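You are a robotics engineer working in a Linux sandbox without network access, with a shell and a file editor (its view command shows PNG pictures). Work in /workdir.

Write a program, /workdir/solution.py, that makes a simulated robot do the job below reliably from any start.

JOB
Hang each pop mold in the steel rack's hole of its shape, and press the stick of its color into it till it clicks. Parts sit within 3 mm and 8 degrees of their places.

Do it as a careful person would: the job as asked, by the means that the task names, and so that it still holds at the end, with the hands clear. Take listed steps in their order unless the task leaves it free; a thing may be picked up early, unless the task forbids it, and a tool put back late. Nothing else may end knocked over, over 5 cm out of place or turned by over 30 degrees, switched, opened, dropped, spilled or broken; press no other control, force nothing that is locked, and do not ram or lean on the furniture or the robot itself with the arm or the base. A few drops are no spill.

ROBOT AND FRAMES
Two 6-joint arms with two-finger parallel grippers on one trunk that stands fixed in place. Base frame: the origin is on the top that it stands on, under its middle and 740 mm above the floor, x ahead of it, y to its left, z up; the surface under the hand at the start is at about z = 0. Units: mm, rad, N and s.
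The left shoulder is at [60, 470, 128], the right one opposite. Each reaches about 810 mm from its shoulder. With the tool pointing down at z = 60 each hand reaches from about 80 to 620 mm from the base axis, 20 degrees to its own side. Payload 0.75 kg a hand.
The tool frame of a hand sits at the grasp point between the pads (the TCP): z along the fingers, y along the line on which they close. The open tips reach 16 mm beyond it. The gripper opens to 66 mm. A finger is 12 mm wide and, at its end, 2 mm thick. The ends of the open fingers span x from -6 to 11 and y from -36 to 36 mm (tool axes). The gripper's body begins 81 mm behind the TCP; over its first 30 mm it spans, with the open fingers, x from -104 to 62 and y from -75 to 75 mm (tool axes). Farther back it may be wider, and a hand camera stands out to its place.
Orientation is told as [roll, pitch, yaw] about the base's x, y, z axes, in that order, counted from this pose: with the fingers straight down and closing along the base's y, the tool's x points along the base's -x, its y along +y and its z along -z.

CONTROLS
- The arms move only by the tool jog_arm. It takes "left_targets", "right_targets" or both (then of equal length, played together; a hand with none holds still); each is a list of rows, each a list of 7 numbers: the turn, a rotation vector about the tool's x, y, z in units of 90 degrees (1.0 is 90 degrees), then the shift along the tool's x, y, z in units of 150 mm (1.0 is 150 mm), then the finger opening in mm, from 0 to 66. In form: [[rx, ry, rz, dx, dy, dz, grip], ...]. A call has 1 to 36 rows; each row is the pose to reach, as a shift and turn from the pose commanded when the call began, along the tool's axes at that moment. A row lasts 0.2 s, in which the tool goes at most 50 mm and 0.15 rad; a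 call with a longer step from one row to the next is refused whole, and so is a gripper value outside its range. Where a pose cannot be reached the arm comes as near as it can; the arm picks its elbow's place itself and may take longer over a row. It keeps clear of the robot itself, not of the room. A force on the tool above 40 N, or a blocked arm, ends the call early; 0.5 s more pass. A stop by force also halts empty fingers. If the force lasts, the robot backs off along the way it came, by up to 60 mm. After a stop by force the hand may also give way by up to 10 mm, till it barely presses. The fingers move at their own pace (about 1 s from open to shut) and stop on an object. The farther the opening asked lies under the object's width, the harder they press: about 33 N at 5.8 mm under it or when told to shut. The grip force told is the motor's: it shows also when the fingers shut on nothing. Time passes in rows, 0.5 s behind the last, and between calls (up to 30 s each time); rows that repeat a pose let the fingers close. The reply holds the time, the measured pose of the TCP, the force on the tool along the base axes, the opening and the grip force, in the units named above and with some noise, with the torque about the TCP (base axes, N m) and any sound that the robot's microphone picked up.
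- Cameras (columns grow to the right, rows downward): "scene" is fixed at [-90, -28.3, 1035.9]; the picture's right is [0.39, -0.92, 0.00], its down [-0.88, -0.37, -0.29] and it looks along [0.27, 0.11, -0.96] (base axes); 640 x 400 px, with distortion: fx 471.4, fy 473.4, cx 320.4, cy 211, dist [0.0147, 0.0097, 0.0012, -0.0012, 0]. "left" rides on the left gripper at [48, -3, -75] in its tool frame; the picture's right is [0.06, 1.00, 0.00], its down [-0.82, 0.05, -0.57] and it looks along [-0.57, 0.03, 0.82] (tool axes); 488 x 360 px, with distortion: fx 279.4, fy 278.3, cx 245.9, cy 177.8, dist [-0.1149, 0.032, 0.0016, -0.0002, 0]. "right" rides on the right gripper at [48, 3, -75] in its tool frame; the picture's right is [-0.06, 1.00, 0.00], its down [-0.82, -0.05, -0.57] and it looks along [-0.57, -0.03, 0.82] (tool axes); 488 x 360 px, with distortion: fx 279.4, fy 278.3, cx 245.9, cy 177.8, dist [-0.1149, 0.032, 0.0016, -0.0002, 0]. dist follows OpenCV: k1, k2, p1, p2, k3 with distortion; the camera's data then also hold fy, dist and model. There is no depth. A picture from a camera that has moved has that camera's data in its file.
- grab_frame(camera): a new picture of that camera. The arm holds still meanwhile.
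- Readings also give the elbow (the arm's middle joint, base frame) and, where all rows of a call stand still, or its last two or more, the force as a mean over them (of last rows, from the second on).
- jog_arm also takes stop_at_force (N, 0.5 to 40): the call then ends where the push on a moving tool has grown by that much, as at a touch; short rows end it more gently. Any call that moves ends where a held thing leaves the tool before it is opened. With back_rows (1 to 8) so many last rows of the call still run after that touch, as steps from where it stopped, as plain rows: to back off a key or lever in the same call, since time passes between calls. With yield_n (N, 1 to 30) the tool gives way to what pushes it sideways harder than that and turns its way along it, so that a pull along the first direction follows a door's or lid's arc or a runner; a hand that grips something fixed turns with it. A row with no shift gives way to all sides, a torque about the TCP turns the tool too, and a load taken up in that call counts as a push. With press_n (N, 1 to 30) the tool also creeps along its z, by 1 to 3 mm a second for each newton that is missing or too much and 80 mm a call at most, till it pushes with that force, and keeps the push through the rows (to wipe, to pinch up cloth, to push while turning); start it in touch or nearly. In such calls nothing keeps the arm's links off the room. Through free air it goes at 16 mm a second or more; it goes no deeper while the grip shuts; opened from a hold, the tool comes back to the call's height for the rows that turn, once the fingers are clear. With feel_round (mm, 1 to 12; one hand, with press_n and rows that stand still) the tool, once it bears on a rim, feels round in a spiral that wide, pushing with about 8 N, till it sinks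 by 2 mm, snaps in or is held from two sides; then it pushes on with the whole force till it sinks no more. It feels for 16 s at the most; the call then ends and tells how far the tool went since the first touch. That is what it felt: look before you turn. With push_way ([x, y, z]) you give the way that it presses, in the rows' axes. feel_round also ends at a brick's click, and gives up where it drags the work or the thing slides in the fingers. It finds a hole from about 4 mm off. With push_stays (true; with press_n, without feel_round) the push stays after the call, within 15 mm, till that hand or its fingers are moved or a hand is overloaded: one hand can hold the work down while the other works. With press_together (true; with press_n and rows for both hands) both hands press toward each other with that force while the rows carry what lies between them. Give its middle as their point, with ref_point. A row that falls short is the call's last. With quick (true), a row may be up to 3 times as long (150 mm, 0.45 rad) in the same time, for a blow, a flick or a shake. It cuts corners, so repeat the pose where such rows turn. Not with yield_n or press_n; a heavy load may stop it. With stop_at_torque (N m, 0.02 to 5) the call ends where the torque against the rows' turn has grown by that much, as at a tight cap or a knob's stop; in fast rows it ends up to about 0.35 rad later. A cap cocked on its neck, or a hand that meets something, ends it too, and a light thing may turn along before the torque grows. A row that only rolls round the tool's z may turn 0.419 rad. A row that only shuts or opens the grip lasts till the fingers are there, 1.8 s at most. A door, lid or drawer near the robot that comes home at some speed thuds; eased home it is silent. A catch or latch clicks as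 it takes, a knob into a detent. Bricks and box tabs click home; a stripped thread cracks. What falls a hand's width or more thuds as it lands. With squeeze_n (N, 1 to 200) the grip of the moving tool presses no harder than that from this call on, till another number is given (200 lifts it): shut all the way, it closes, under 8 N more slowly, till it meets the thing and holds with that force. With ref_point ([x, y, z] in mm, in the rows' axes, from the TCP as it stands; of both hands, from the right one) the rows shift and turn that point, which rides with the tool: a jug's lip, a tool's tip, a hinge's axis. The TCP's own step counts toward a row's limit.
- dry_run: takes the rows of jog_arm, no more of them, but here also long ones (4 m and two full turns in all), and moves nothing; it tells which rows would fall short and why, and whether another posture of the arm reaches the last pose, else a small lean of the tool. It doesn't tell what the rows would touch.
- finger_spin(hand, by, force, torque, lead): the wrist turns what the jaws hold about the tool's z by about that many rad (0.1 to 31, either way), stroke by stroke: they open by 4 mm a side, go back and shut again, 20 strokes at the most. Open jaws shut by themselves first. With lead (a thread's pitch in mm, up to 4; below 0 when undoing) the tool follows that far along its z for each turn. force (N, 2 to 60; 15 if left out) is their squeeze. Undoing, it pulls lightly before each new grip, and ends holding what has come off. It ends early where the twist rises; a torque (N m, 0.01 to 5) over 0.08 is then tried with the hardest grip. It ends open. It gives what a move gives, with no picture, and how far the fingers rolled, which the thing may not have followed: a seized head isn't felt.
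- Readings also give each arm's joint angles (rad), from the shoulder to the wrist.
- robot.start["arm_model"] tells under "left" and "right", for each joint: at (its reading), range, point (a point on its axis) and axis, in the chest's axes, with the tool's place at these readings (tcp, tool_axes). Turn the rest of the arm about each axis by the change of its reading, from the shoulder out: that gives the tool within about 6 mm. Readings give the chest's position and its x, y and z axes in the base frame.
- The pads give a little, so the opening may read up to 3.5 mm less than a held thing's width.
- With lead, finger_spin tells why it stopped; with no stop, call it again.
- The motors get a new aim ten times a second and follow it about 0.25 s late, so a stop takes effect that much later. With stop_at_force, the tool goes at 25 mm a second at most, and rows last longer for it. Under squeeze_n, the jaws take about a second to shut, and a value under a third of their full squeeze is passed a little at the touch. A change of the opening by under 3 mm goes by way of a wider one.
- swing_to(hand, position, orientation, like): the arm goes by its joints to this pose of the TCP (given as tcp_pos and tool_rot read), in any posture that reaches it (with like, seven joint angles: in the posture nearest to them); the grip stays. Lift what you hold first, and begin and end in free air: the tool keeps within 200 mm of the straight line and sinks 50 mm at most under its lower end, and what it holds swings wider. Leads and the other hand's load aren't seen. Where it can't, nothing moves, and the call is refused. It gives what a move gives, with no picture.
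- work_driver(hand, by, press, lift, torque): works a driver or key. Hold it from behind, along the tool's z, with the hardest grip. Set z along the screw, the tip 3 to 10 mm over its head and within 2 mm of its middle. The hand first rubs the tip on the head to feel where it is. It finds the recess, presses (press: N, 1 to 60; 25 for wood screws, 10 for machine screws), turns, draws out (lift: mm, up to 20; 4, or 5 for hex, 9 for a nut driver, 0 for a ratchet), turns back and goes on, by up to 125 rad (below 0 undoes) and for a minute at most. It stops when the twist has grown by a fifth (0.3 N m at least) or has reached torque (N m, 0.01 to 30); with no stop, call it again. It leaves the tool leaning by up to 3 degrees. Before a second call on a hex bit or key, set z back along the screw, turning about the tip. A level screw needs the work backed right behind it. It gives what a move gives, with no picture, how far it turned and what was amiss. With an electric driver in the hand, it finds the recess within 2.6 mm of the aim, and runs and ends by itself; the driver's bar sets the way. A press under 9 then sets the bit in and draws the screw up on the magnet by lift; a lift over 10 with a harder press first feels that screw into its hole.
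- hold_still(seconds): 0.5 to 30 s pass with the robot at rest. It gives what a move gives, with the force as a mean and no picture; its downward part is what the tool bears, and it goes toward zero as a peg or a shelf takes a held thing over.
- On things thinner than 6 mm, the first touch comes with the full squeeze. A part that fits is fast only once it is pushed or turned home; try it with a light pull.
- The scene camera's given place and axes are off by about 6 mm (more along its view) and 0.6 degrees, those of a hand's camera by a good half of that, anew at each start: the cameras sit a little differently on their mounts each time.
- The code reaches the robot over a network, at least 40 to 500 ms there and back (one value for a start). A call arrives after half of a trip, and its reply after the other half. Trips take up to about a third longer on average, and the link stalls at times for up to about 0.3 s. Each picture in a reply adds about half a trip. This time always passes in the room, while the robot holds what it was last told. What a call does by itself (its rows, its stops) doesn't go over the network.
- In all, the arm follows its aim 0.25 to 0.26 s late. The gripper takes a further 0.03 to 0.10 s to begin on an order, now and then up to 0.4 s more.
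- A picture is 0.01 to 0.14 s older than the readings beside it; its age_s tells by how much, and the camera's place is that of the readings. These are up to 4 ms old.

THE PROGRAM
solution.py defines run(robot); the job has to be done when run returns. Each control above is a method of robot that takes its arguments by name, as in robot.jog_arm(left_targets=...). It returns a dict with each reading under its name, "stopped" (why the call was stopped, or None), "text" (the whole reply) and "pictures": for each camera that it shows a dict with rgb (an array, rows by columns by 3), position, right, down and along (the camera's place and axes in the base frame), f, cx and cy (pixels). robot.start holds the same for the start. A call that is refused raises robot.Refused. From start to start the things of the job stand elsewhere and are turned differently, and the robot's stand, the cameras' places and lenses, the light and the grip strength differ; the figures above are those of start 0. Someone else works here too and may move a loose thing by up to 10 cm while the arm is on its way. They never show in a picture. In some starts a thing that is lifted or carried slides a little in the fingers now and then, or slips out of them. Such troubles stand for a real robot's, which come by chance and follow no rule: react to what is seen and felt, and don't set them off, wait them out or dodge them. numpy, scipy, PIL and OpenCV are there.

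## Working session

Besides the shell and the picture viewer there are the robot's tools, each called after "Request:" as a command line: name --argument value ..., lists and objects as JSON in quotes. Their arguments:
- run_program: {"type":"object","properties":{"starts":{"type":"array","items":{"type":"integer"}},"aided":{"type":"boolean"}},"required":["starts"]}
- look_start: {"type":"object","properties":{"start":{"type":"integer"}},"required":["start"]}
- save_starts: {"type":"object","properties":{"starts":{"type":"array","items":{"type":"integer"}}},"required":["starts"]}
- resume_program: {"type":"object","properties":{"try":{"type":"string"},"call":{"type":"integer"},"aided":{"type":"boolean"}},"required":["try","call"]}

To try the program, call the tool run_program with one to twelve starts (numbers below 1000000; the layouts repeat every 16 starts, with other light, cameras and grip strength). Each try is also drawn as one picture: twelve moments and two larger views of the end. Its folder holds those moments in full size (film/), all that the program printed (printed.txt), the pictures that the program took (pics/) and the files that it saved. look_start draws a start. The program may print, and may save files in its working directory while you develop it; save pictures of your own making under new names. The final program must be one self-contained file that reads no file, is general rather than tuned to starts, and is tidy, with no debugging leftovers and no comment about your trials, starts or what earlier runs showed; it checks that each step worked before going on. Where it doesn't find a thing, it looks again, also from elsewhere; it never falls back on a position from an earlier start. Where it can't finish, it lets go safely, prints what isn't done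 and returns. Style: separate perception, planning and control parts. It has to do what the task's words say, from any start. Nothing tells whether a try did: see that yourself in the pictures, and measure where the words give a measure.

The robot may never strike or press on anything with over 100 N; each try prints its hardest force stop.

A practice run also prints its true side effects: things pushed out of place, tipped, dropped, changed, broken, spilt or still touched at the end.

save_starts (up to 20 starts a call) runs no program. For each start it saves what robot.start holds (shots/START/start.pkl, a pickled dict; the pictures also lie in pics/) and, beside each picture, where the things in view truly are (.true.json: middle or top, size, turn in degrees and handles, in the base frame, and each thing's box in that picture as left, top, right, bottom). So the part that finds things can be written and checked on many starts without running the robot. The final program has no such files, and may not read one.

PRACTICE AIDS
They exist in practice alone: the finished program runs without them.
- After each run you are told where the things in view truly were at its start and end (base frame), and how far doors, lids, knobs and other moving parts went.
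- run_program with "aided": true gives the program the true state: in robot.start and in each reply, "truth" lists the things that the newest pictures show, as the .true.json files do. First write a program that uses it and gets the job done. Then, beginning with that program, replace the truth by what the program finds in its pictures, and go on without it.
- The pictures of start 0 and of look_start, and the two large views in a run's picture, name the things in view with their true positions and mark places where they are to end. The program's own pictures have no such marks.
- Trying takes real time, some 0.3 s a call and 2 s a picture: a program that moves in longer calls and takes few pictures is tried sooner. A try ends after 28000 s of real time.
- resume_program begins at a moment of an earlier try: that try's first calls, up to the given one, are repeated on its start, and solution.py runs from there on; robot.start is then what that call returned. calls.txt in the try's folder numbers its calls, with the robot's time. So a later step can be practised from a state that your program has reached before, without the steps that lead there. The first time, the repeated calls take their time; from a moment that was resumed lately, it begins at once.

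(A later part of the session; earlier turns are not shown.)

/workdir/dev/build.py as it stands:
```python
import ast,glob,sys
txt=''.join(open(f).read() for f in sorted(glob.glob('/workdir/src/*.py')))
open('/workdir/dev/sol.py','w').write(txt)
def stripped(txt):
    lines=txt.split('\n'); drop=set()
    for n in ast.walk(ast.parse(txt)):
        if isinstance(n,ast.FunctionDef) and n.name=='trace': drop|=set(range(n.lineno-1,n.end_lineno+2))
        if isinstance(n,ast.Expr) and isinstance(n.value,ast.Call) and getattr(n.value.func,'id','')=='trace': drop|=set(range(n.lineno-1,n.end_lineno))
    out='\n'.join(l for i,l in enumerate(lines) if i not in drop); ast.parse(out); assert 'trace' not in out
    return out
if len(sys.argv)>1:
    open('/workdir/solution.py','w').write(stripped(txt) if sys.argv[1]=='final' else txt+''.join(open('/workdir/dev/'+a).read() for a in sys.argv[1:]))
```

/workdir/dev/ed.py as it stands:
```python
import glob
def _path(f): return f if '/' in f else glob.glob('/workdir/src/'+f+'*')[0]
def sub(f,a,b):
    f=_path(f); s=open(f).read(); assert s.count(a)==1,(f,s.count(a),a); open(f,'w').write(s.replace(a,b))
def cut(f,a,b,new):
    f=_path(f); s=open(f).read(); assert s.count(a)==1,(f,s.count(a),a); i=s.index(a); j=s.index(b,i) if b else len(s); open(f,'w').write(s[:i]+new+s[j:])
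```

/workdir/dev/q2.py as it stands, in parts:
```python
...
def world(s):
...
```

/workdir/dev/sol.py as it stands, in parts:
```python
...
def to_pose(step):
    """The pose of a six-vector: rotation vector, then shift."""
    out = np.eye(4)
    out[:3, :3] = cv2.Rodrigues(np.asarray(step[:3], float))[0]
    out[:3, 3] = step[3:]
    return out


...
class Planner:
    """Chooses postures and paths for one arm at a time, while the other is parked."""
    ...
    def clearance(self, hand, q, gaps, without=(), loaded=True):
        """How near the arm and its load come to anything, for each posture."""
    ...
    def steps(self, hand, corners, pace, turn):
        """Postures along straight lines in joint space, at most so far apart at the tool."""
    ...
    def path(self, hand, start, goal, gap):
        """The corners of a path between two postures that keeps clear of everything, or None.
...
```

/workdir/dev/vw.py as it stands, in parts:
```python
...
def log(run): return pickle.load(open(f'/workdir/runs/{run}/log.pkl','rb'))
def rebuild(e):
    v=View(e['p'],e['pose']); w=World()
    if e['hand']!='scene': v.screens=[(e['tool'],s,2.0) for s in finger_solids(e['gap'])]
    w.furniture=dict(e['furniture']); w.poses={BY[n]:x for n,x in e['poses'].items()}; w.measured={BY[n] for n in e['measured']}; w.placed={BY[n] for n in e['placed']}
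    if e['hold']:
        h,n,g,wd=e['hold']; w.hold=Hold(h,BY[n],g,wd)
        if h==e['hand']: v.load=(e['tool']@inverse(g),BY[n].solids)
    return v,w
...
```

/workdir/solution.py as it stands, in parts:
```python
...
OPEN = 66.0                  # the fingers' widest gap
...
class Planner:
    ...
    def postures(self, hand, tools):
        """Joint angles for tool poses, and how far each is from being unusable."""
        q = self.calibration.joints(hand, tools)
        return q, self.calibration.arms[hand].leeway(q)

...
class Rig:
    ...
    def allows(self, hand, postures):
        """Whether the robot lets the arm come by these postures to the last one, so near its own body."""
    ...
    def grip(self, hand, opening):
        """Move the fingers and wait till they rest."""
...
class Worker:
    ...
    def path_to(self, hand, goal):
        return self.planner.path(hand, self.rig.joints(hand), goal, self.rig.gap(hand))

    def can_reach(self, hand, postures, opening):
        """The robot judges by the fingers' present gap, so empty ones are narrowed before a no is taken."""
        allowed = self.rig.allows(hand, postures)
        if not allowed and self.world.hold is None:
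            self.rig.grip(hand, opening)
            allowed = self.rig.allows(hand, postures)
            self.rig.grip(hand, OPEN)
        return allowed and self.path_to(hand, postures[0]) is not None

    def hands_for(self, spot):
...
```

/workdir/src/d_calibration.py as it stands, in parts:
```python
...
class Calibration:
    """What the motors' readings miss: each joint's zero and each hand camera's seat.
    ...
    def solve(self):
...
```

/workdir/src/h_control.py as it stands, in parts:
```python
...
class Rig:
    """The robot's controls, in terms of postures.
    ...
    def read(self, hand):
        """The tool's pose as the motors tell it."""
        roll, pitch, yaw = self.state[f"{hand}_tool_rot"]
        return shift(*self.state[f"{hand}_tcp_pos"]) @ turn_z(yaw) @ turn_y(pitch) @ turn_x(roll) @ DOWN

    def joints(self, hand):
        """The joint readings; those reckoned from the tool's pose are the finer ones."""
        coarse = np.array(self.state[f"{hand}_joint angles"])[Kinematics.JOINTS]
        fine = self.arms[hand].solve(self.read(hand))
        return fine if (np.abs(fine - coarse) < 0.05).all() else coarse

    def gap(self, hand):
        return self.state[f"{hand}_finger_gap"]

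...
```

```bash
cd /workdir; sed -n 60,75p src/h_control.py; sed -n 1,40p src/d_calibration.py; cat > dev/al1.py <<'EOF'
from vw import *
d=log('020_start1001'); L=d['log']; V={e['n']:e for e in d['views']}
class R: pass
r=R(); r.start=d['start']; rig=Rig(r)
cal=Calibration(rig.arms,d['seats']); cal.errors=d['errors']
for n0,ns in ((501,range(502,510)),(522,range(524,560,5))):
    v,w=rebuild(V[max(k for k in V if k<=n0)]); pl=Planner(cal,w,None)
    rig.state=[e for _,_,e in L[:n0] if 'right_tcp_pos' in e][-1]
    for n in ns:
        name,k,e=L[n-1]
        if name!='dry_run': continue
        rows=np.array(k['right_targets']); tools=np.array([rig.read('right')@to_pose(np.r_[x[:3]*np.pi/2,x[3:6]*150]) for x in rows])
        q=rig.arms['right'].solve(tools); gap=rig.gap('right')
        c=pl.clearance('right',q,gap)
        p=pl.path('right',rig.joints('right'),q[14],gap)
        print(n,np.round(c[:10]).astype(int),'path',None if p is None else len(p), None if p is None else round(pl.clearance('right',pl.steps('right',p,12,0.1),gap).min()), e['text'][34:40])
EOF
cd dev; python3 al1.py
```

```text
        steps = np.array([to_step(change) for change in changes])
        for before, turn in zip(steps[:, :3], steps[1:, :3]):
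            if before @ turn < -4:
                turn *= 1 - 2 * np.pi / np.linalg.norm(turn)
        rows = np.c_[steps / np.repeat([np.pi / 2, 150], 3), np.full(len(steps), self.opening[hand])]
        return {f"{hand}_targets": rows.tolist()}

    def jog(self, hand, changes, **options):
        """Play changes of the tool's pose, each counted from where the call begins."""
        try:
            self.state = self.listen(self.robot.jog_arm(**self.rows(hand, changes), **options))
        except self.robot.Refused as refusal:
            raise Setback(f"the {hand} arm refused a move: {refusal}") from None
        return self.state

    def allows(self, hand, postures):


# =====================================================================================
# Perception: calibrating the arms on the rack
# =====================================================================================

class Calibration:
    """What the motors' readings miss: each joint's zero and each hand camera's seat.

    Both are solved from sightings of the rack and of the fingers, together with the rack's pose.
    An arm's errors are six joint zeros, six for its camera's seat and six for its foot.
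    """

    SPREAD = np.r_[np.array([0.6, 0.45, 0.35, 3, 2, 2.5]) * DEG, [0.3 * DEG] * 3, 2, 2, 4,
                   np.array([0.4, 0.4, 0.1]) * DEG, 1, 1, 1]
    RACK_JITTER = np.diag(np.r_[np.array([0.45, 0.15, 0.1]) * DEG, 0.25, 0.25, 0.5] ** 2)
    FINGER_JITTER = np.diag(np.r_[[0.15 * DEG] * 3, 0.4, 0.4, 0.8] ** 2)

    def __init__(self, arms, seats):
        self.arms, self.seats = arms, seats
        self.errors = {hand: np.zeros(len(self.SPREAD)) for hand in HANDS}
        self.finger_sightings, self.rack_sightings, self.racks = [], [], []

    def links(self, hand, q, errors=None):
        """The true frames of the upper arm, the forearm and the tool for joint readings."""
        errors = self.errors[hand] if errors is None else errors
        foot = self._foot(hand, errors)
        return [foot @ link for link in self.arms[hand].links(q + errors[:6])]

    def _foot(self, hand, errors):
        place = shift(*self.arms[hand].shoulder[:2], 0)
        return place @ to_pose(errors[12:]) @ inverse(place)

    def tool(self, hand, q):
        return self.links(hand, q)[2]

    def seat(self, hand):
        """The camera's true pose in the tool's frame."""
        return self.seats[hand] @ to_pose(self.errors[hand][6:12])

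502 [ 40  40  38  26  15 -12 -35 -24  -5  -6] path 3 32 , 7, 8
503 [ 40  40  38  26  15 -12 -35 -24  -5  -6] path 3 32 , 7, 8
504 [ 40  40  34  22   3 -19 -37 -47 -70 -47] path 3 27 , 6, 7
505 [ 40  32   2 -10 -37 -28 -49 -62 -48 -27] path 3 32 , 5, 6
506 [ 40  38  11  -3 -19 -39 -28 -45 -53 -53] path 3 34 , 6, 7
507 [ 40  40  39  22   8 -16 -35 -59 -60 -41] path 3 30 , 6, 7
508 [ 40  40  25   3 -29 -33 -62 -61 -32 -10] path 3 31 , 5, 6
509 [ 40  31   5  -2 -16 -30 -44 -64 -63 -42] path 3 33 , 6, 7
524 [ 40  35  15   6  -7 -35 -41 -18  17  15] path 4 40 , 6, 7
529 [ 40  37  18  10  -1 -32 -33 -17  15  10] path 4 24 , 6, 7
534 [ 40  40   5 -37 -31  -8  -5  11  22  24] path 4 40 , 4, 5
539 [ 40  37   3 -38 -30 -19 -10   7  28  31] path 4 39 , 4, 5
544 [ 40  40   8 -34 -31   2  -1  14  21  15] path 4 25 , 4, 5
549 [ 40  39  21  14   4 -27 -28 -15  15   3] path 4 27 , 6, 7
554 [ 40  40  11 -30 -30   9   3  17  20  11] path 4 30 , 4, 5
559 [ 40  40  25  18  10 -21 -26 -11   9  10] path 3 27 , 7, 8
```

```bash
cd /workdir/dev; cat > e_al.py <<'EOF'
from ed import *
sub('h_control', '''    def allows(self, hand, postures):
        """Whether the robot lets the arm come by these postures to the last one, so near its own body."""
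        way = np.vstack([np.linspace(self.joints(hand), postures[0], 16)[1:-1], postures])
''', '''    def allows(self, hand, way):
        """Whether the robot lets the arm come by these postures to the last one, so near its own body."""
''')
sub('i_job', '''        """The robot judges by the fingers' present gap, so empty ones are narrowed before a no is taken."""
        allowed = self.rig.allows(hand, postures)
        if not allowed and self.world.hold is None:
            self.rig.grip(hand, opening)
            allowed = self.rig.allows(hand, postures)
            self.rig.grip(hand, OPEN)
        return allowed and self.path_to(hand, postures[0]) is not None
''', '''        """Whether there is a path to some postures, and the robot would go through them.

        It judges by the fingers' present gap, so empty ones are narrowed before a no is taken.
        """
        corners = self.path_to(hand, postures[0])
        if corners is None:
            return False
        path = self.planner.steps(hand, corners, 30, 0.1)[1:]
        way = np.vstack([path[::len(path) // 24 + 1], postures])
        allowed = self.rig.allows(hand, way)
        if not allowed and self.world.hold is None:
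            self.rig.grip(hand, opening)
            allowed = self.rig.allows(hand, way)
            self.rig.grip(hand, OPEN)
        return allowed
''')
EOF
python3 e_al.py; python3 build.py dbg.py; python3 names.py ../solution.py | tail -5; cd ..; for r in runs/020* runs/019*; do echo -n "$(grep -c ' dry ' $r/say.txt) "; done; grep -h " dry " runs/020*/say.txt runs/019*/say.txt | sed -E 's/.*\(row ([0-9]+): ([^;]*);.*/\1 \2/' | cut -c1-60 | sort | uniq -c | sort -k1,1nr | head -30
```

```text
long 2469 123
long 2485 121
long 2486 142
long 2487 142
long 2505 172
544 4 2 0 0 0 0 5 71 4 1 2 0 2     209 4 the arm would meet the robot's body
    168 3 the arm would meet the robot's body
    119 5 the arm would meet the robot's body
     61 2 the arm would meet the robot's body
     35 6 the arm would meet the robot's body
     11 16 the arm would meet the robot's body
      8 17 the arm would meet the robot's body
      6 7 the arm would meet the robot's body
      5 12 the arm would meet the other arm
      4 8 the arm would meet the robot's body
      2 13 the arm would meet the other arm
      2 13 the arm would meet the robot's body
      2 17 the arm would meet the other arm
      1 14 the arm would meet the other arm
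      1 15 the arm would meet the other arm
      1 18 the arm would meet the robot's body
```

Request:
run_program --starts '[2000,2001,2002,2003,2004,2005,2006,2007,2008,2009,2010,2011]'

```text
start 2000: the program ran to its end; ended at 1269 s after 698 calls; force stops 0; side effects: none; picture: runs/021_start2000/film.png
truly, at the start (base frame, mm): steel mold rack middle [196.0, 82.0, 36.0], turned 65.0 degrees; red pop mold middle [129.0, 325.0, 41.0], turned -3.0 degrees; yellow pop mold middle [392.0, 152.0, 41.0], turned 145.0 degrees; green pop mold middle [395.0, 310.0, 41.0], turned -98.0 degrees; purple pop mold middle [228.0, 348.0, 41.0], turned -18.0 degrees; orange pop mold middle [228.0, 449.0, 41.0], turned -73.0 degrees; red pop stick middle [283.0, 20.0, 27.0], turned -70.0 degrees; yellow pop stick middle [16.0, -225.0, 27.0], turned -41.0 degrees; green pop stick middle [424.0, -165.0, 27.0], turned -8.0 degrees; purple pop stick middle [140.0, -215.0, 27.0], turned -55.0 degrees; orange pop stick middle [356.0, -143.0, 27.0], turned -137.0 degrees; ice pop leaflet middle [549.0, 76.0, 133.0], turned -88.0 degrees; drying block middle [245.0, -255.0, 26.0], turned -90.0 degrees
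truly, at the end (base frame, mm): steel mold rack middle [196.0, 82.0, 36.0], turned 65.0 degrees; red pop mold middle [169.0, 24.0, 49.0], turned 7.0 degrees; yellow pop mold middle [250.0, 197.0, 49.0], turned 155.0 degrees; green pop mold middle [223.0, 140.0, 49.0], turned -116.0 degrees; purple pop mold middle [142.0, -33.0, 49.0], turned -54.0 degrees; orange pop mold middle [195.0, 81.0, 49.0], turned -116.0 degrees; red pop stick middle [169.0, 24.0, 88.0], turned 65.0 degrees; yellow pop stick middle [250.0, 197.0, 88.0], turned 65.0 degrees; green pop stick middle [223.0, 140.0, 88.0], turned 65.0 degrees; purple pop stick middle [142.0, -33.0, 88.0], turned 65.0 degrees; orange pop stick middle [195.0, 81.0, 88.0], turned 64.0 degrees; drying block middle [245.0, -255.0, 26.0], turned -90.0 degrees

start 2001: the program ran to its end; ended at 1341 s after 618 calls; force stops 0; side effects: none; picture: runs/021_start2001/film.png
truly, at the start (base frame, mm): steel mold rack middle [236.0, 15.0, 36.0], turned 85.0 degrees; red pop mold middle [242.0, 256.0, 41.0], turned 69.0 degrees; yellow pop mold middle [261.0, 345.0, 41.0], turned 15.0 degrees; green pop mold middle [379.0, 66.0, 41.0], turned 56.0 degrees; purple pop mold middle [36.0, 290.0, 41.0], turned 43.0 degrees; orange pop mold middle [382.0, 281.0, 41.0], turned 109.0 degrees; red pop stick middle [150.0, -159.0, 27.0], turned 44.0 degrees; yellow pop stick middle [425.0, 2.0, 27.0], turned 169.0 degrees; green pop stick middle [515.0, -302.0, 27.0], turned 9.0 degrees; purple pop stick middle [414.0, -248.0, 27.0], turned 18.0 degrees; orange pop stick middle [137.0, -258.0, 57.0], turned 62.0 degrees; ice pop leaflet middle [606.0, 131.0, 133.0], turned -82.0 degrees; drying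 block middle [201.0, -298.0, 26.0], turned -90.0 degrees; pop bag carton middle [670.0, 490.0, 85.0], turned -97.0 degrees
truly, at the end (base frame, mm): steel mold rack middle [236.0, 15.0, 36.0], turned 85.0 degrees; red pop mold middle [230.0, -49.0, 49.0], turned 51.0 degrees; yellow pop mold middle [247.0, 142.0, 49.0], turned -95.0 degrees; green pop mold middle [243.0, 80.0, 49.0], turned 86.0 degrees; purple pop mold middle [225.0, -112.0, 49.0], turned -155.0 degrees; orange pop mold middle [236.0, 14.0, 49.0], turned 86.0 degrees; red pop stick middle [230.0, -49.0, 88.0], turned 86.0 degrees; yellow pop stick middle [247.0, 142.0, 88.0], turned 84.0 degrees; green pop stick middle [243.0, 80.0, 88.0], turned -96.0 degrees; purple pop stick middle [225.0, -112.0, 88.0], turned -95.0 degrees; orange pop stick middle [236.0, 14.0, 88.0], turned -95.0 degrees; drying block middle [201.0, -298.0, 26.0], turned -90.0 degrees

start 2002: the program ran to its end; ended at 1323 s after 673 calls; force stops 0; side effects: none; picture: runs/021_start2002/film.png
truly, at the start (base frame, mm): steel mold rack middle [244.0, 42.0, 36.0], turned -93.0 degrees; red pop mold middle [354.0, 30.0, 41.0], turned -60.0 degrees; yellow pop mold middle [141.0, 269.0, 41.0], turned -103.0 degrees; green pop mold middle [114.0, 104.0, 41.0], turned 115.0 degrees; purple pop mold middle [282.0, 359.0, 41.0], turned -72.0 degrees; orange pop mold middle [397.0, 191.0, 41.0], turned -180.0 degrees; red pop stick middle [117.0, -218.0, 27.0], turned -67.0 degrees; yellow pop stick middle [262.0, -455.0, 27.0], turned -115.0 degrees; green pop stick middle [410.0, -313.0, 27.0], turned -16.0 degrees; purple pop stick middle [150.0, -169.0, 27.0], turned 81.0 degrees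; orange pop stick middle [388.0, -22.0, 27.0], turned 32.0 degrees; drying block middle [250.0, -266.0, 26.0], turned -92.0 degrees; ice pop leaflet middle [629.0, -52.0, 133.0], turned -91.0 degrees
truly, at the end (base frame, mm): steel mold rack middle [244.0, 42.0, 36.0], turned -93.0 degrees; red pop mold middle [247.0, 106.0, 49.0], turned 149.0 degrees; yellow pop mold middle [238.0, -86.0, 49.0], turned 87.0 degrees; green pop mold middle [241.0, -22.0, 49.0], turned -93.0 degrees; purple pop mold middle [250.0, 169.0, 49.0], turned -93.0 degrees; orange pop mold middle [243.0, 43.0, 49.0], turned 147.0 degrees; red pop stick middle [247.0, 106.0, 88.0], turned 87.0 degrees; yellow pop stick middle [238.0, -86.0, 88.0], turned -93.0 degrees; green pop stick middle [241.0, -22.0, 88.0], turned -92.0 degrees; purple pop stick middle [250.0, 169.0, 88.0], turned 87.0 degrees; orange pop stick middle [243.0, 43.0, 88.0], turned -93.0 degrees; drying block middle [250.0, -266.0, 26.0], turned -92.0 degrees

start 2003: the program ran to its end; ended at 1309 s after 688 calls; force stops 0; side effects: none; picture: runs/021_start2003/film.png
truly, at the start (base frame, mm): steel mold rack middle [261.0, 98.0, 36.0], turned -85.0 degrees; red pop mold middle [142.0, 159.0, 41.0], turned 88.0 degrees; yellow pop mold middle [368.0, 556.0, 41.0], turned 77.0 degrees; green pop mold middle [245.0, 515.0, 41.0], turned 52.0 degrees; purple pop mold middle [412.0, 218.0, 41.0], turned -35.0 degrees; orange pop mold middle [273.0, 361.0, 41.0], turned -12.0 degrees; red pop stick middle [420.0, -436.0, 27.0], turned -159.0 degrees; yellow pop stick middle [383.0, -122.0, 27.0], turned 5.0 degrees; green pop stick middle [24.0, -256.0, 27.0], turned 77.0 degrees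; purple pop stick middle [92.0, 13.0, 27.0], turned 20.0 degrees; orange pop stick middle [339.0, -27.0, 27.0], turned -62.0 degrees; drying block middle [245.0, -205.0, 26.0], turned -90.0 degrees; ice pop leaflet middle [612.0, 191.0, 133.0], turned -101.0 degrees
truly, at the end (base frame, mm): steel mold rack middle [261.0, 98.0, 36.0], turned -85.0 degrees; yellow pop mold middle [273.0, -30.0, 49.0], turned 5.0 degrees; green pop mold middle [267.0, 34.0, 49.0], turned -85.0 degrees; red pop stick middle [256.0, 161.0, 88.0], turned -84.0 degrees; yellow pop stick middle [273.0, -30.0, 88.0], turned -85.0 degrees; green pop stick middle [267.0, 34.0, 88.0], turned 96.0 degrees; purple pop stick middle [250.0, 224.0, 88.0], turned -86.0 degrees; orange pop stick middle [262.0, 97.0, 88.0], turned 94.0 degrees; drying block middle [245.0, -205.0, 26.0], turned -90.0 degrees

start 2004: the program ran to its end; ended at 1051 s after 544 calls; force stops 0; side effects: none; picture: runs/021_start2004/film.png
truly, at the start (base frame, mm): steel mold rack middle [169.0, 115.0, 36.0], turned -103.0 degrees; red pop mold middle [318.0, 422.0, 41.0], turned 109.0 degrees; yellow pop mold middle [141.0, 580.0, 41.0], turned -154.0 degrees; green pop mold middle [420.0, 142.0, 41.0], turned 128.0 degrees; purple pop mold middle [310.0, 188.0, 41.0], turned -11.0 degrees; orange pop mold middle [165.0, 366.0, 41.0], turned 107.0 degrees; red pop stick middle [496.0, -302.0, 27.0], turned 28.0 degrees; yellow pop stick middle [446.0, -125.0, 27.0], turned 27.0 degrees; green pop stick middle [103.0, -237.0, 27.0], turned 148.0 degrees; purple pop stick middle [365.0, -344.0, 27.0], turned -73.0 degrees; orange pop stick middle [296.0, -252.0, 57.0], turned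 113.0 degrees; ice pop leaflet middle [611.0, 193.0, 133.0], turned -102.0 degrees; drying block middle [260.0, -189.0, 26.0], turned -84.0 degrees
truly, at the end (base frame, mm): steel mold rack middle [169.0, 115.0, 36.0], turned -103.0 degrees; red pop mold middle [183.0, 177.0, 49.0], turned 44.0 degrees; yellow pop mold middle [139.0, -10.0, 49.0], turned 77.0 degrees; green pop mold middle [154.0, 54.0, 49.0], turned 76.0 degrees; purple pop mold middle [197.0, 239.0, 49.0], turned 17.0 degrees; orange pop mold middle [169.0, 115.0, 49.0], turned 77.0 degrees; red pop stick middle [183.0, 177.0, 88.0], turned -103.0 degrees; yellow pop stick middle [139.0, -10.0, 88.0], turned -103.0 degrees; green pop stick middle [154.0, 54.0, 88.0], turned -103.0 degrees; purple pop stick middle [197.0, 239.0, 88.0], turned 77.0 degrees; orange pop stick middle [169.0, 115.0, 88.0], turned 77.0 degrees; drying block middle [260.0, -189.0, 26.0], turned -84.0 degrees

start 2005: the program ran to its end; ended at 1368 s after 648 calls; force stops 0; side effects: none; picture: runs/021_start2005/film.png
truly, at the start (base frame, mm): steel mold rack middle [235.0, 28.0, 36.0], turned -86.0 degrees; red pop mold middle [93.0, -16.0, 41.0], turned -52.0 degrees; yellow pop mold middle [198.0, 319.0, 41.0], turned -101.0 degrees; green pop mold middle [223.0, 444.0, 41.0], turned -178.0 degrees; purple pop mold middle [71.0, 132.0, 41.0], turned 160.0 degrees; orange pop mold middle [365.0, 332.0, 41.0], turned -66.0 degrees; red pop stick middle [404.0, -381.0, 27.0], turned 175.0 degrees; yellow pop stick middle [420.0, -593.0, 27.0], turned -101.0 degrees; green pop stick middle [350.0, -106.0, 27.0], turned -129.0 degrees; purple pop stick middle [204.0, -389.0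, 57.0], turned 99.0 degrees; orange pop stick middle [-19.0, -88.0, 27.0], turned 67.0 degrees; ice pop leaflet middle [544.0, 30.0, 133.0], turned -83.0 degrees; drying block middle [251.0, -338.0, 26.0], turned -70.0 degrees
truly, at the end (base frame, mm): steel mold rack middle [235.0, 28.0, 36.0], turned -86.0 degrees; red pop mold middle [230.0, 91.0, 49.0], turned -158.0 degrees; yellow pop mold middle [243.0, -100.0, 49.0], turned 4.0 degrees; green pop mold middle [239.0, -36.0, 49.0], turned -86.0 degrees; purple pop mold middle [226.0, 156.0, 49.0], turned 154.0 degrees; orange pop mold middle [235.0, 27.0, 49.0], turned -87.0 degrees; red pop stick middle [230.0, 91.0, 88.0], turned 93.0 degrees; yellow pop stick middle [243.0, -100.0, 88.0], turned 94.0 degrees; green pop stick middle [239.0, -36.0, 88.0], turned -86.0 degrees; purple pop stick middle [226.0, 156.0, 88.0], turned -87.0 degrees; orange pop stick middle [235.0, 27.0, 88.0], turned -87.0 degrees; drying block middle [251.0, -338.0, 26.0], turned -70.0 degrees

start 2006: the program ran to its end; ended at 1133 s after 621 calls; force stops 0; side effects: none; picture: runs/021_start2006/film.png
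truly, at the start (base frame, mm): steel mold rack middle [302.0, -88.0, 36.0], turned -99.0 degrees; red pop mold middle [121.0, 174.0, 41.0], turned -88.0 degrees; yellow pop mold middle [270.0, 172.0, 41.0], turned -115.0 degrees; green pop mold middle [356.0, 161.0, 41.0], turned 131.0 degrees; purple pop mold middle [160.0, -97.0, 41.0], turned 68.0 degrees; orange pop mold middle [227.0, 326.0, 41.0], turned -70.0 degrees; red pop stick middle [486.0, -472.0, 27.0], turned -106.0 degrees; yellow pop stick middle [284.0, -648.0, 27.0], turned -13.0 degrees; green pop stick middle [108.0, -95.0, 27.0], turned -28.0 degrees; purple pop stick middle [105.0, -245.0, 27.0], turned -13.0 degrees; orange pop stick middle [294.0, -443.0, 57.0], turned -86.0 degrees; drying block middle [262.0, -446.0, 26.0], turned -86.0 degrees; pop bag carton middle [670.0, 390.0, 85.0], turned -97.0 degrees; ice pop leaflet middle [581.0, -126.0, 133.0], turned -83.0 degrees
truly, at the end (base frame, mm): steel mold rack middle [302.0, -88.0, 36.0], turned -99.0 degrees; red pop mold middle [312.0, -24.0, 49.0], turned -15.0 degrees; yellow pop mold middle [283.0, -214.0, 49.0], turned 81.0 degrees; green pop mold middle [293.0, -151.0, 49.0], turned -98.0 degrees; purple pop mold middle [322.0, 38.0, 49.0], turned 141.0 degrees; orange pop mold middle [302.0, -88.0, 49.0], turned 21.0 degrees; red pop stick middle [312.0, -24.0, 88.0], turned -98.0 degrees; yellow pop stick middle [283.0, -214.0, 88.0], turned 82.0 degrees; green pop stick middle [293.0, -151.0, 88.0], turned -98.0 degrees; purple pop stick middle [322.0, 38.0, 88.0], turned -99.0 degrees; orange pop stick middle [302.0, -88.0, 88.0], turned -97.0 degrees; drying block middle [262.0, -446.0, 26.0], turned -86.0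 degrees

start 2007: the program ran to its end; ended at 1111 s after 549 calls; force stops 0; side effects: none; picture: runs/021_start2007/film.png
truly, at the start (base frame, mm): steel mold rack middle [196.0, 172.0, 36.0], turned -88.0 degrees; red pop mold middle [348.0, 154.0, 41.0], turned -117.0 degrees; yellow pop mold middle [42.0, 204.0, 41.0], turned 104.0 degrees; green pop mold middle [197.0, 461.0, 41.0], turned -169.0 degrees; purple pop mold middle [362.0, 257.0, 41.0], turned -34.0 degrees; orange pop mold middle [341.0, 393.0, 41.0], turned 164.0 degrees; red pop stick middle [151.0, -307.0, 56.0], turned 35.0 degrees; yellow pop stick middle [382.0, 52.0, 27.0], turned 22.0 degrees; green pop stick middle [407.0, 120.0, 23.0], turned -39.0 degrees; purple pop stick middle [24.0, -274.0, 27.0], turned 136.0 degrees; orange pop stick middle [332.0, -349.0, 27.0], turned 1.0 degrees; ice pop leaflet middle [590.0, 44.0, 133.0], turned -92.0 degrees; drying block middle [195.0, -205.0, 26.0], turned -90.0 degrees
truly, at the end (base frame, mm): steel mold rack middle [196.0, 172.0, 36.0], turned -88.0 degrees; red pop mold middle [194.0, 235.0, 49.0], turned -133.0 degrees; yellow pop mold middle [200.0, 43.0, 49.0], turned 92.0 degrees; green pop mold middle [199.0, 107.0, 49.0], turned 91.0 degrees; purple pop mold middle [191.0, 299.0, 49.0], turned -88.0 degrees; orange pop mold middle [197.0, 173.0, 49.0], turned 91.0 degrees; red pop stick middle [194.0, 235.0, 88.0], turned -87.0 degrees; yellow pop stick middle [200.0, 43.0, 88.0], turned -88.0 degrees; green pop stick middle [199.0, 107.0, 88.0], turned 90.0 degrees; purple pop stick middle [191.0, 299.0, 88.0], turned 93.0 degrees; orange pop stick middle [197.0, 173.0, 88.0], turned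 -87.0 degrees; drying block middle [195.0, -205.0, 26.0], turned -90.0 degrees; pop bag carton middle [620.0, 590.0, 85.0], turned -97.0 degrees

start 2008: the program ran to its end; ended at 1306 s after 733 calls; force stops 0; side effects: none; picture: runs/021_start2008/film.png
truly, at the start (base frame, mm): steel mold rack middle [235.0, 100.0, 36.0], turned -90.0 degrees; red pop mold middle [371.0, 143.0, 41.0], turned -69.0 degrees; yellow pop mold middle [392.0, 317.0, 41.0], turned -94.0 degrees; green pop mold middle [209.0, 348.0, 41.0], turned 125.0 degrees; purple pop mold middle [198.0, 436.0, 41.0], turned -8.0 degrees; orange pop mold middle [226.0, 545.0, 41.0], turned 142.0 degrees; red pop stick middle [102.0, 81.0, 24.0], turned 68.0 degrees; yellow pop stick middle [210.0, -331.0, 27.0], turned -117.0 degrees; green pop stick middle [149.0, 221.0, 27.0], turned -12.0 degrees; purple pop stick middle [97.0, -318.0, 24.0], turned -3.0 degrees; orange pop stick middle [339.0, -203.0, 27.0], turned -32.0 degrees; drying block middle [245.0, -205.0, 26.0], turned -90.0 degrees; pop bag carton middle [670.0, 590.0, 85.0], turned -97.0 degrees
truly, at the end (base frame, mm): steel mold rack middle [235.0, 100.0, 36.0], turned -90.0 degrees; yellow pop mold middle [235.0, -27.0, 49.0], turned 0.0 degrees; green pop mold middle [235.0, 35.0, 49.0], turned 90.0 degrees; purple pop mold middle [235.0, 227.0, 49.0], turned -90.0 degrees; red pop stick middle [235.0, 164.0, 88.0], turned -90.0 degrees; yellow pop stick middle [235.0, -27.0, 88.0], turned 90.0 degrees; green pop stick middle [235.0, 35.0, 88.0], turned -90.0 degrees; purple pop stick middle [235.0, 227.0, 88.0], turned 90.0 degrees; orange pop stick middle [235.0, 99.0, 88.0],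 turned -90.0 degrees; drying block middle [245.0, -205.0, 26.0], turned -90.0 degrees

start 2009: the program ran to its end; ended at 1270 s after 726 calls; force stops 0; side effects: none; picture: runs/021_start2009/film.png
truly, at the start (base frame, mm): steel mold rack middle [239.0, -45.0, 36.0], turned 11.0 degrees; red pop mold middle [25.0, 290.0, 41.0], turned 102.0 degrees; yellow pop mold middle [31.0, 213.0, 41.0], turned -101.0 degrees; green pop mold middle [443.0, 240.0, 41.0], turned 154.0 degrees; purple pop mold middle [288.0, 302.0, 41.0], turned -54.0 degrees; orange pop mold middle [394.0, 108.0, 41.0], turned -60.0 degrees; red pop stick middle [151.0, -213.0, 56.0], turned 41.0 degrees; yellow pop stick middle [392.0, -317.0, 27.0], turned -6.0 degrees; green pop stick middle [203.0, -404.0, 23.0], turned -34.0 degrees; purple pop stick middle [114.0, -254.0, 27.0], turned -92.0 degrees; orange pop stick middle [487.0, -177.0, 27.0], turned 92.0 degrees; drying block middle [219.0, -241.0, 26.0], turned -90.0 degrees; ice pop leaflet middle [641.0, -85.0, 133.0], turned -86.0 degrees
truly, at the end (base frame, mm): steel mold rack middle [239.0, -45.0, 36.0], turned 11.0 degrees; red pop mold middle [176.0, -56.0, 49.0], turned -115.0 degrees; yellow pop mold middle [365.0, -20.0, 49.0], turned 100.0 degrees; green pop mold middle [302.0, -34.0, 49.0], turned -169.0 degrees; purple pop mold middle [112.0, -68.0, 49.0], turned -109.0 degrees; orange pop mold middle [239.0, -46.0, 49.0], turned -50.0 degrees; red pop stick middle [176.0, -56.0, 88.0], turned 12.0 degrees; yellow pop stick middle [365.0, -20.0, 88.0], turned 11.0 degrees; green pop stick middle [302.0, -34.0, 88.0], turned 11.0 degrees; purple pop stick middle [112.0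, -68.0, 88.0], turned 11.0 degrees; orange pop stick middle [239.0, -46.0, 88.0], turned 11.0 degrees; drying block middle [219.0, -241.0, 26.0], turned -90.0 degrees

start 2010: the program ran to its end; ended at 1262 s after 644 calls; force stops 0; side effects: none; picture: runs/021_start2010/film.png
truly, at the start (base frame, mm): steel mold rack middle [337.0, -18.0, 36.0], turned -93.0 degrees; red pop mold middle [211.0, -97.0, 41.0], turned -33.0 degrees; yellow pop mold middle [308.0, 208.0, 41.0], turned 63.0 degrees; green pop mold middle [223.0, 57.0, 41.0], turned -141.0 degrees; purple pop mold middle [272.0, 314.0, 41.0], turned -4.0 degrees; orange pop mold middle [448.0, 214.0, 41.0], turned 134.0 degrees; red pop stick middle [112.0, -201.0, 27.0], turned -19.0 degrees; yellow pop stick middle [403.0, -329.0, 23.0], turned -41.0 degrees; green pop stick middle [277.0, -239.0, 57.0], turned -90.0 degrees; purple pop stick middle [389.0, -441.0, 27.0], turned -58.0 degrees; orange pop stick middle [27.0, -233.0, 27.0], turned -48.0 degrees; drying block middle [245.0, -305.0, 26.0], turned -90.0 degrees; ice pop leaflet middle [538.0, -77.0, 133.0], turned -95.0 degrees
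truly, at the end (base frame, mm): steel mold rack middle [337.0, -18.0, 36.0], turned -93.0 degrees; red pop mold middle [340.0, 46.0, 49.0], turned 71.0 degrees; yellow pop mold middle [331.0, -145.0, 49.0], turned -3.0 degrees; green pop mold middle [334.0, -81.0, 49.0], turned -93.0 degrees; purple pop mold middle [344.0, 109.0, 49.0], turned 27.0 degrees; orange pop mold middle [337.0, -17.0, 49.0], turned 87.0 degrees; red pop stick middle [340.0, 46.0, 88.0], turned 87.0 degrees; yellow pop stick middle [331.0, -145.0, 88.0], turned -94.0 degrees; green pop stick middle [334.0, -81.0, 88.0], turned -93.0 degrees; purple pop stick middle [344.0, 109.0, 88.0], turned -94.0 degrees; orange pop stick middle [337.0, -17.0, 88.0], turned -93.0 degrees; drying block middle [245.0, -305.0, 26.0], turned -90.0 degrees

start 2011: the program ran to its end; ended at 1603 s after 700 calls; force stops 0; side effects: none; picture: runs/021_start2011/film.png
truly, at the start (base frame, mm): steel mold rack middle [240.0, -87.0, 36.0], turned -86.0 degrees; red pop mold middle [98.0, 238.0, 41.0], turned 64.0 degrees; yellow pop mold middle [119.0, 28.0, 41.0], turned 91.0 degrees; green pop mold middle [293.0, 144.0, 41.0], turned -53.0 degrees; purple pop mold middle [186.0, 280.0, 41.0], turned 81.0 degrees; orange pop mold middle [531.0, 141.0, 41.0], turned -157.0 degrees; red pop stick middle [151.0, -262.0, 27.0], turned -160.0 degrees; yellow pop stick middle [330.0, -157.0, 27.0], turned -36.0 degrees; green pop stick middle [440.0, -419.0, 27.0], turned 9.0 degrees; purple pop stick middle [150.0, -63.0, 27.0], turned -59.0 degrees; orange pop stick middle [376.0, -244.0, 27.0], turned -9.0 degrees; pop bag carton middle [670.0, 390.0, 85.0], turned -97.0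 degrees; drying block middle [245.0, -405.0, 26.0], turned -90.0 degrees
truly, at the end (base frame, mm): steel mold rack middle [240.0, -87.0, 36.0], turned -86.0 degrees; red pop mold middle [235.0, -24.0, 49.0], turned -162.0 degrees; yellow pop mold middle [248.0, -214.0, 49.0], turned 94.0 degrees; green pop mold middle [244.0, -150.0, 49.0], turned 94.0 degrees; purple pop mold middle [232.0, 41.0, 49.0], turned 34.0 degrees; orange pop mold middle [240.0, -86.0, 49.0], turned 154.0 degrees; red pop stick middle [235.0, -24.0, 88.0], turned 93.0 degrees; yellow pop stick middle [248.0, -214.0, 88.0], turned 93.0 degrees; green pop stick middle [244.0, -150.0, 88.0], turned -86.0 degrees; purple pop stick middle [232.0, 41.0, 88.0], turned 94.0 degrees; orange pop stick middle [240.0, -86.0, 88.0], turned -87.0 degrees; drying block middle [245.0, -405.0, 26.0], turned -90.0 degrees; ice pop leaflet middle [563.0, -212.0, 133.0], turned -92.0 degrees
```

```bash
cd /workdir; for r in runs/021*; do echo "$r dry $(grep -c ' dry ' $r/say.txt) snaps $(grep -c snap $r/say.txt) $(tail -1 $r/say.txt) $(cat $r/printed.txt | head -3)"; grep -h -E "SETBACK|REACH|lay down|not seated|not found|HEARD/STOP [^s]" $r/say.txt | cut -c1-160; done; grep -h " dry " runs/021*/say.txt | sed -E 's/.*\(row ([0-9]+): ([^;]*);.*/\1 \2/' | cut -c1-60 | sort | uniq -c | sort -k1,1nr | head -30
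```

```text
runs/021_start2000 dry 0 snaps 10 698 real 1443 cpu 93 sim 1268.5 placed 10 
112 SETBACK red mold Setback('the red mold is no longer in front of the fingers')
238 not found purple stick [267.  436.9  23.9]
410 REACH ["left hand out of reach, approached as far as the arm can: row 2 (row 2: the arm would meet the robot's body; short by 6.0 mm and 0.0 rad)"]
411 REACH ["left hand out of reach, approached as far as the arm can: row 1 (row 1: the arm would meet the robot's body; short by 7.0 mm and 0.035 rad)"]
413 SETBACK red stick Setback('the fingers did not get round the red stick')
425 REACH ["left hand out of reach, approached as far as the arm can: row 1 (row 1: the arm would meet the robot's body; short by 4.0 mm and 0.0 rad)"]
427 SETBACK red stick Setback('the fingers did not get round the red stick')
573 SETBACK green stick Setback('the green stick has moved')
runs/021_start2001 dry 0 snaps 10 618 real 1506 cpu 83 sim 1340.2 placed 10 
408 not found orange stick [419.8 316.9  15.2]
536 not found yellow stick [285.2 347.6  44.1]
runs/021_start2002 dry 0 snaps 10 673 real 1539 cpu 74 sim 1322.6 placed 10 
56 SETBACK purple mold Setback('the purple mold is no longer in front of the fingers')
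runs/021_start2003 dry 2 snaps 10 688 real 1536 cpu 82 sim 1308.9 placed 10 
runs/021_start2004 dry 0 snaps 9 544 real 1226 cpu 58 sim 1050.9 placed 10 
runs/021_start2005 dry 5 snaps 10 648 real 1502 cpu 82 sim 1367.8 placed 10 
58 not found purple mold [ 198.6 -388.6  134. ]
runs/021_start2006 dry 4 snaps 10 621 real 1374 cpu 88 sim 1132.7 placed 10 
runs/021_start2007 dry 3 snaps 10 549 real 1363 cpu 72 sim 1110.1 placed 10 
runs/021_start2008 dry 0 snaps 10 733 real 1564 cpu 113 sim 1305.9 placed 10 
258 lay down purple stick [385.   60.   23.9]
271 SETBACK purple stick Setback('the purple stick sat askew in the fingers')
runs/021_start2009 dry 11 snaps 10 726 real 1470 cpu 80 sim 1269.8 placed 10 
240 SETBACK yellow mold Setback('the yellow mold met something on its way down')
runs/021_start2010 dry 3 snaps 10 644 real 1419 cpu 86 sim 1261.5 placed 10 
runs/021_start2011 dry 3 snaps 10 700 real 1705 cpu 104 sim 1601.7 placed 10 
519 SETBACK green stick Setback('the green stick is not where it was')
526 SETBACK green stick Setback('the green stick has moved')
      5 22 the arm would meet the robot's body
      4 16 the arm would meet the robot's body
      3 12 the arm would meet the other arm
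      3 17 the arm would meet the robot's body
      3 18 the arm would meet the other arm
      2 14 the arm would meet the other arm
      2 18 the arm would meet the robot's body
      2 21 the arm would meet the robot's body
      1 13 the arm would meet the other arm
      1 15 the arm would meet the other arm
      1 16 the arm would meet the other arm
      1 17 the arm would meet the other arm
      1 19 the arm would meet the other arm
      1 19 the arm would meet the robot's body
      1 20 joint 6 at its end (1 is at the shoulder)
```

View /workdir/runs/021_start2003/film.png

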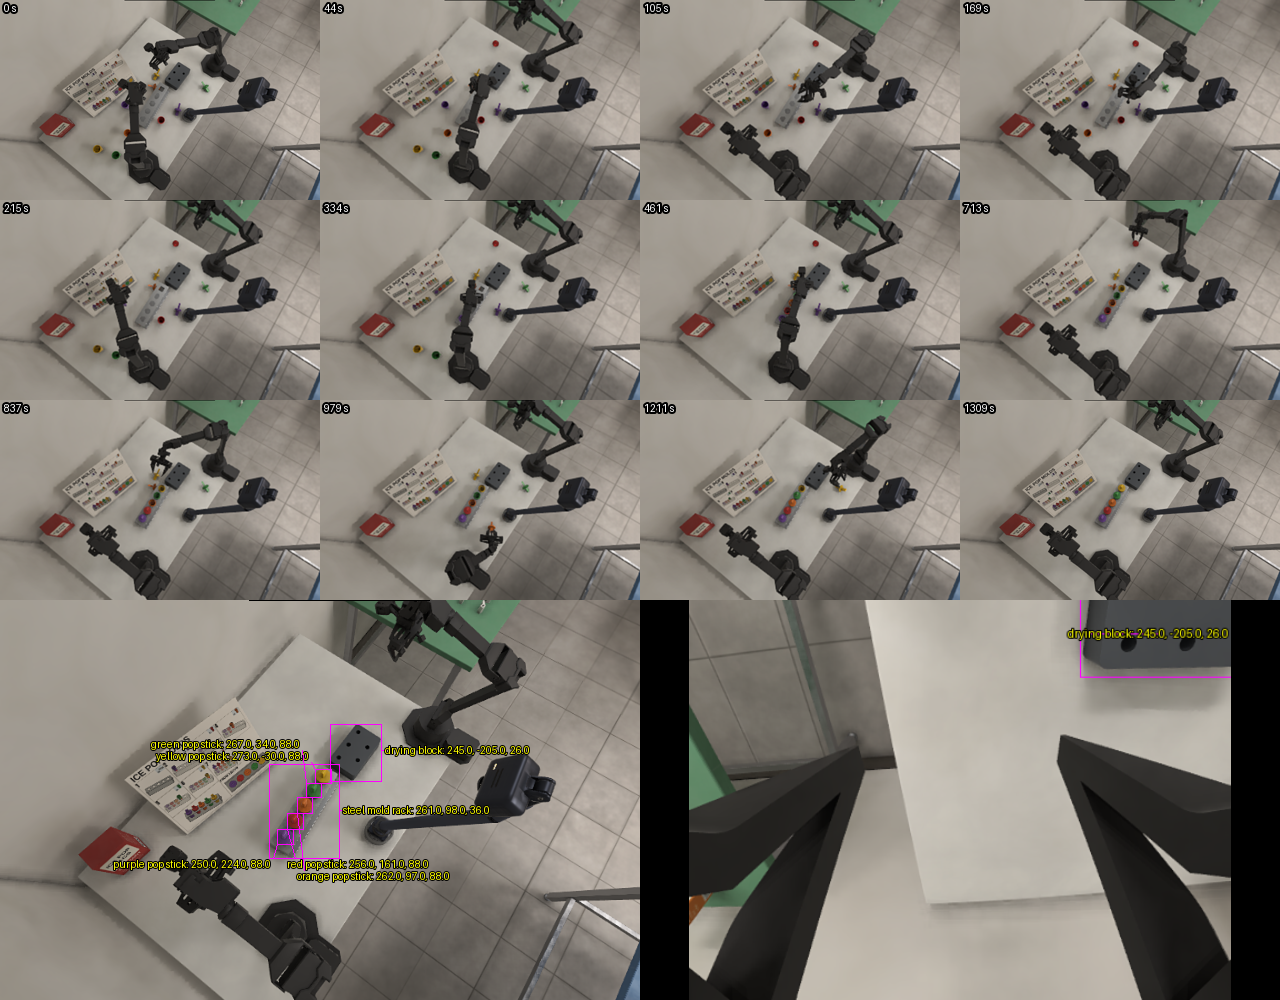

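```bash
cd /workdir; f(){ awk -v a=$2 -v b=$3 '$1>=a && $1<=b' runs/021_start$1/say.txt | cut -c1-170; echo; }; grep -E "put|snap" runs/021_start2004/say.txt | cut -c1-60 | head -12; f 2000 385 450; f 2008 235 285; f 2009 215 262
```

```text
66 put purple mold [195.1 239.5  90. ] True
96 put red mold [181.8 176.6  90.3] True
126 put orange mold [167.3 114.8  90.1] True
163 put green mold [153.   52.2  90.1] True
195 put yellow mold [138.8 -10.   90.1] True
238 put purple stick [355.    0.   23.9] False
269 put purple stick [194.8 239.1  91.9] True
286 HEARD/STOP snap None
286   press 8 False [ 0.7 -0.  -1. ] [-0.9, 2.1, 8.0] snap N
311 put red stick [310.   45.   23.9] False
346 put red stick [181.1 176.6  92.1] True
358 HEARD/STOP snap None
386   hold 20.7 [-0.   1.8  0.2 -0.9  0.1 -0.5]
387 put red stick [250.  360.   23.9] False
390   hold 20.7 [-0. -0.  0. -0.  0. -0.]
392     adv 0.62 [-0.5  0.   0.6] 0.61
393     adv -0.1 [-0.8  0.2 -0.1] 0.86
395     adv 0.57 [ 0.4 -0.6 -0.4] 0.67
400 found red stick left [250.7 359.9  23.1] 63
402 pick red stick left slant 43 tilt 20 21.6 to [170.2  25.8  92.1] 0 True
405   last look [-1.8 -0.1  1.8  0.6 -0.4  1.4]
409     adv 0.23 [ 0.1 -0.3  0.2] 0.39
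410 REACH ["left hand out of reach, approached as far as the arm can: row 2 (row 2: the arm would meet the robot's body; short by 6.0 mm and 0.0 rad)"]
411 REACH ["left hand out of reach, approached as far as the arm can: row 1 (row 1: the arm would meet the robot's body; short by 7.0 mm and 0.035 rad)"]
411     adv 6.52 [-2.9 -2.3  4.7] 4.48
413 SETBACK red stick Setback('the fingers did not get round the red stick')
415 found red stick left [249.7 359.1  23.7] 61
417 pick red stick left slant 49 tilt 12 21.6 to [170.2  25.8  92.1] 0 True
420   last look [ 1.9  0.4 -2.6  0.3  0.6 -1.5]
424     adv -0.75 [ 0.4  0.8 -0.3] 0.9
425 REACH ["left hand out of reach, approached as far as the arm can: row 1 (row 1: the arm would meet the robot's body; short by 4.0 mm and 0.0 rad)"]
425     adv 9.72 [-5.6 -4.5  6.7] 8.0
427 SETBACK red stick Setback('the fingers did not get round the red stick')
430 found red stick left [250.  358.8  23.9] 61
432 pick red stick left slant 33 tilt 28 21.6 to [170.2  25.8  92.1] 0 True
435   last look [ 2.7  0.4  9.  -0.2  0.1  2. ]
439     adv -0.29 [ 0.6 -0.3 -0.2] 0.82
441     adv -0.15 [0.5 0.1 0.4] 0.84
443   gripped 20.8
445   hold 20.8 [-0.2  0.7 -0.1 -0.6 -0.2  1.6]
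446 put red stick [170.2  25.8  92.1] True
449   home seen True [169.5  26.6  92.7]

238 seated yellow mold left [0.3 0.7 0.  0.8]
241 found purple stick right [  95.2 -319.6   24.6] 65
243 pick purple stick right slant 19 tilt 84 21.6 to [415.  -60.   23.9] 63 False
245   last look [ -1.2  -0.6 -20.6  -0.3   1.   -0.7]
249     adv -1.41 [-0.3 -1.  -1.2] 1.24
250     adv 0.32 [-0.1  0.9  0.1] 0.92
252   gripped 21.3
254   hold 21.2 [ 1.1 59.4  1.5 -5.4 -0.6  1.5]
255 put purple stick [415.  -60.   23.9] False
258   hold 10.8 None
258 lay down purple stick [385.   60.   23.9]
265     adv 0.87 [1.  0.2 0.6] 1.32
266     adv 0.9 [1.  0.1 0.8] 0.88
268     adv -0.93 [-0.3 -0.7  1. ] 1.0
271 SETBACK purple stick Setback('the purple stick sat askew in the fingers')
274 found purple stick left [382.8  57.3  26.9] 112
276 pick purple stick right slant 16 tilt 96 12.6 to [400.    0.   24.8] 68 False
280   last look [ 0. -0. -0.  0.  0. -0.]

215 found yellow mold left [ 37.1 212.5  83.9] 0
217 pick yellow mold left slant 14 tilt 14 50.0 to [369.3 -20.8  90.6] 0 True
219   last look [-0.   0.  -0.8 -0.7  0.5  0.3]
223     adv -0.44 [-0.7 -0.5 -0.4] 0.84
225     adv -0.61 [-0.3 -0.2 -0.7] 0.68
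227   gripped 49.2
229   hold 49.2 [-0.7  0.2  0.3 -0.5 -0.4  0.2]
230 put yellow mold [369.3 -20.8  90.6] True
233   home seen True [369.5 -20.6  90.6]
236   hold 49.2 [ 1.1 -0.1 -0.3 -0.   0.7 -0.2]
239     adv 7.41 [ 1.3 -1.1  7.5] 4.18
240 SETBACK yellow mold Setback('the yellow mold met something on its way down')
242   hold 49.2 [ 0.2  0.2  0.1 -0.   0.  -0. ]
243 put yellow mold [369.5 -20.6  90.6] True
245   home seen True [369.6 -20.7  90.4]
247   hold 49.2 [ 0.1  0.5  0.2 -0.1 -0.  -0.1]
256     adv -0.13 [-0.6 -0.3  1.3] 0.9
259     adv 3.04 [ 0.9 -0.4 -1.3] 0.98
261     adv -2.38 [ 0.8 -0.3 -1.1] 0.99
262     adv -0.68 [-0.7  0.5 -0.6] 0.92
```

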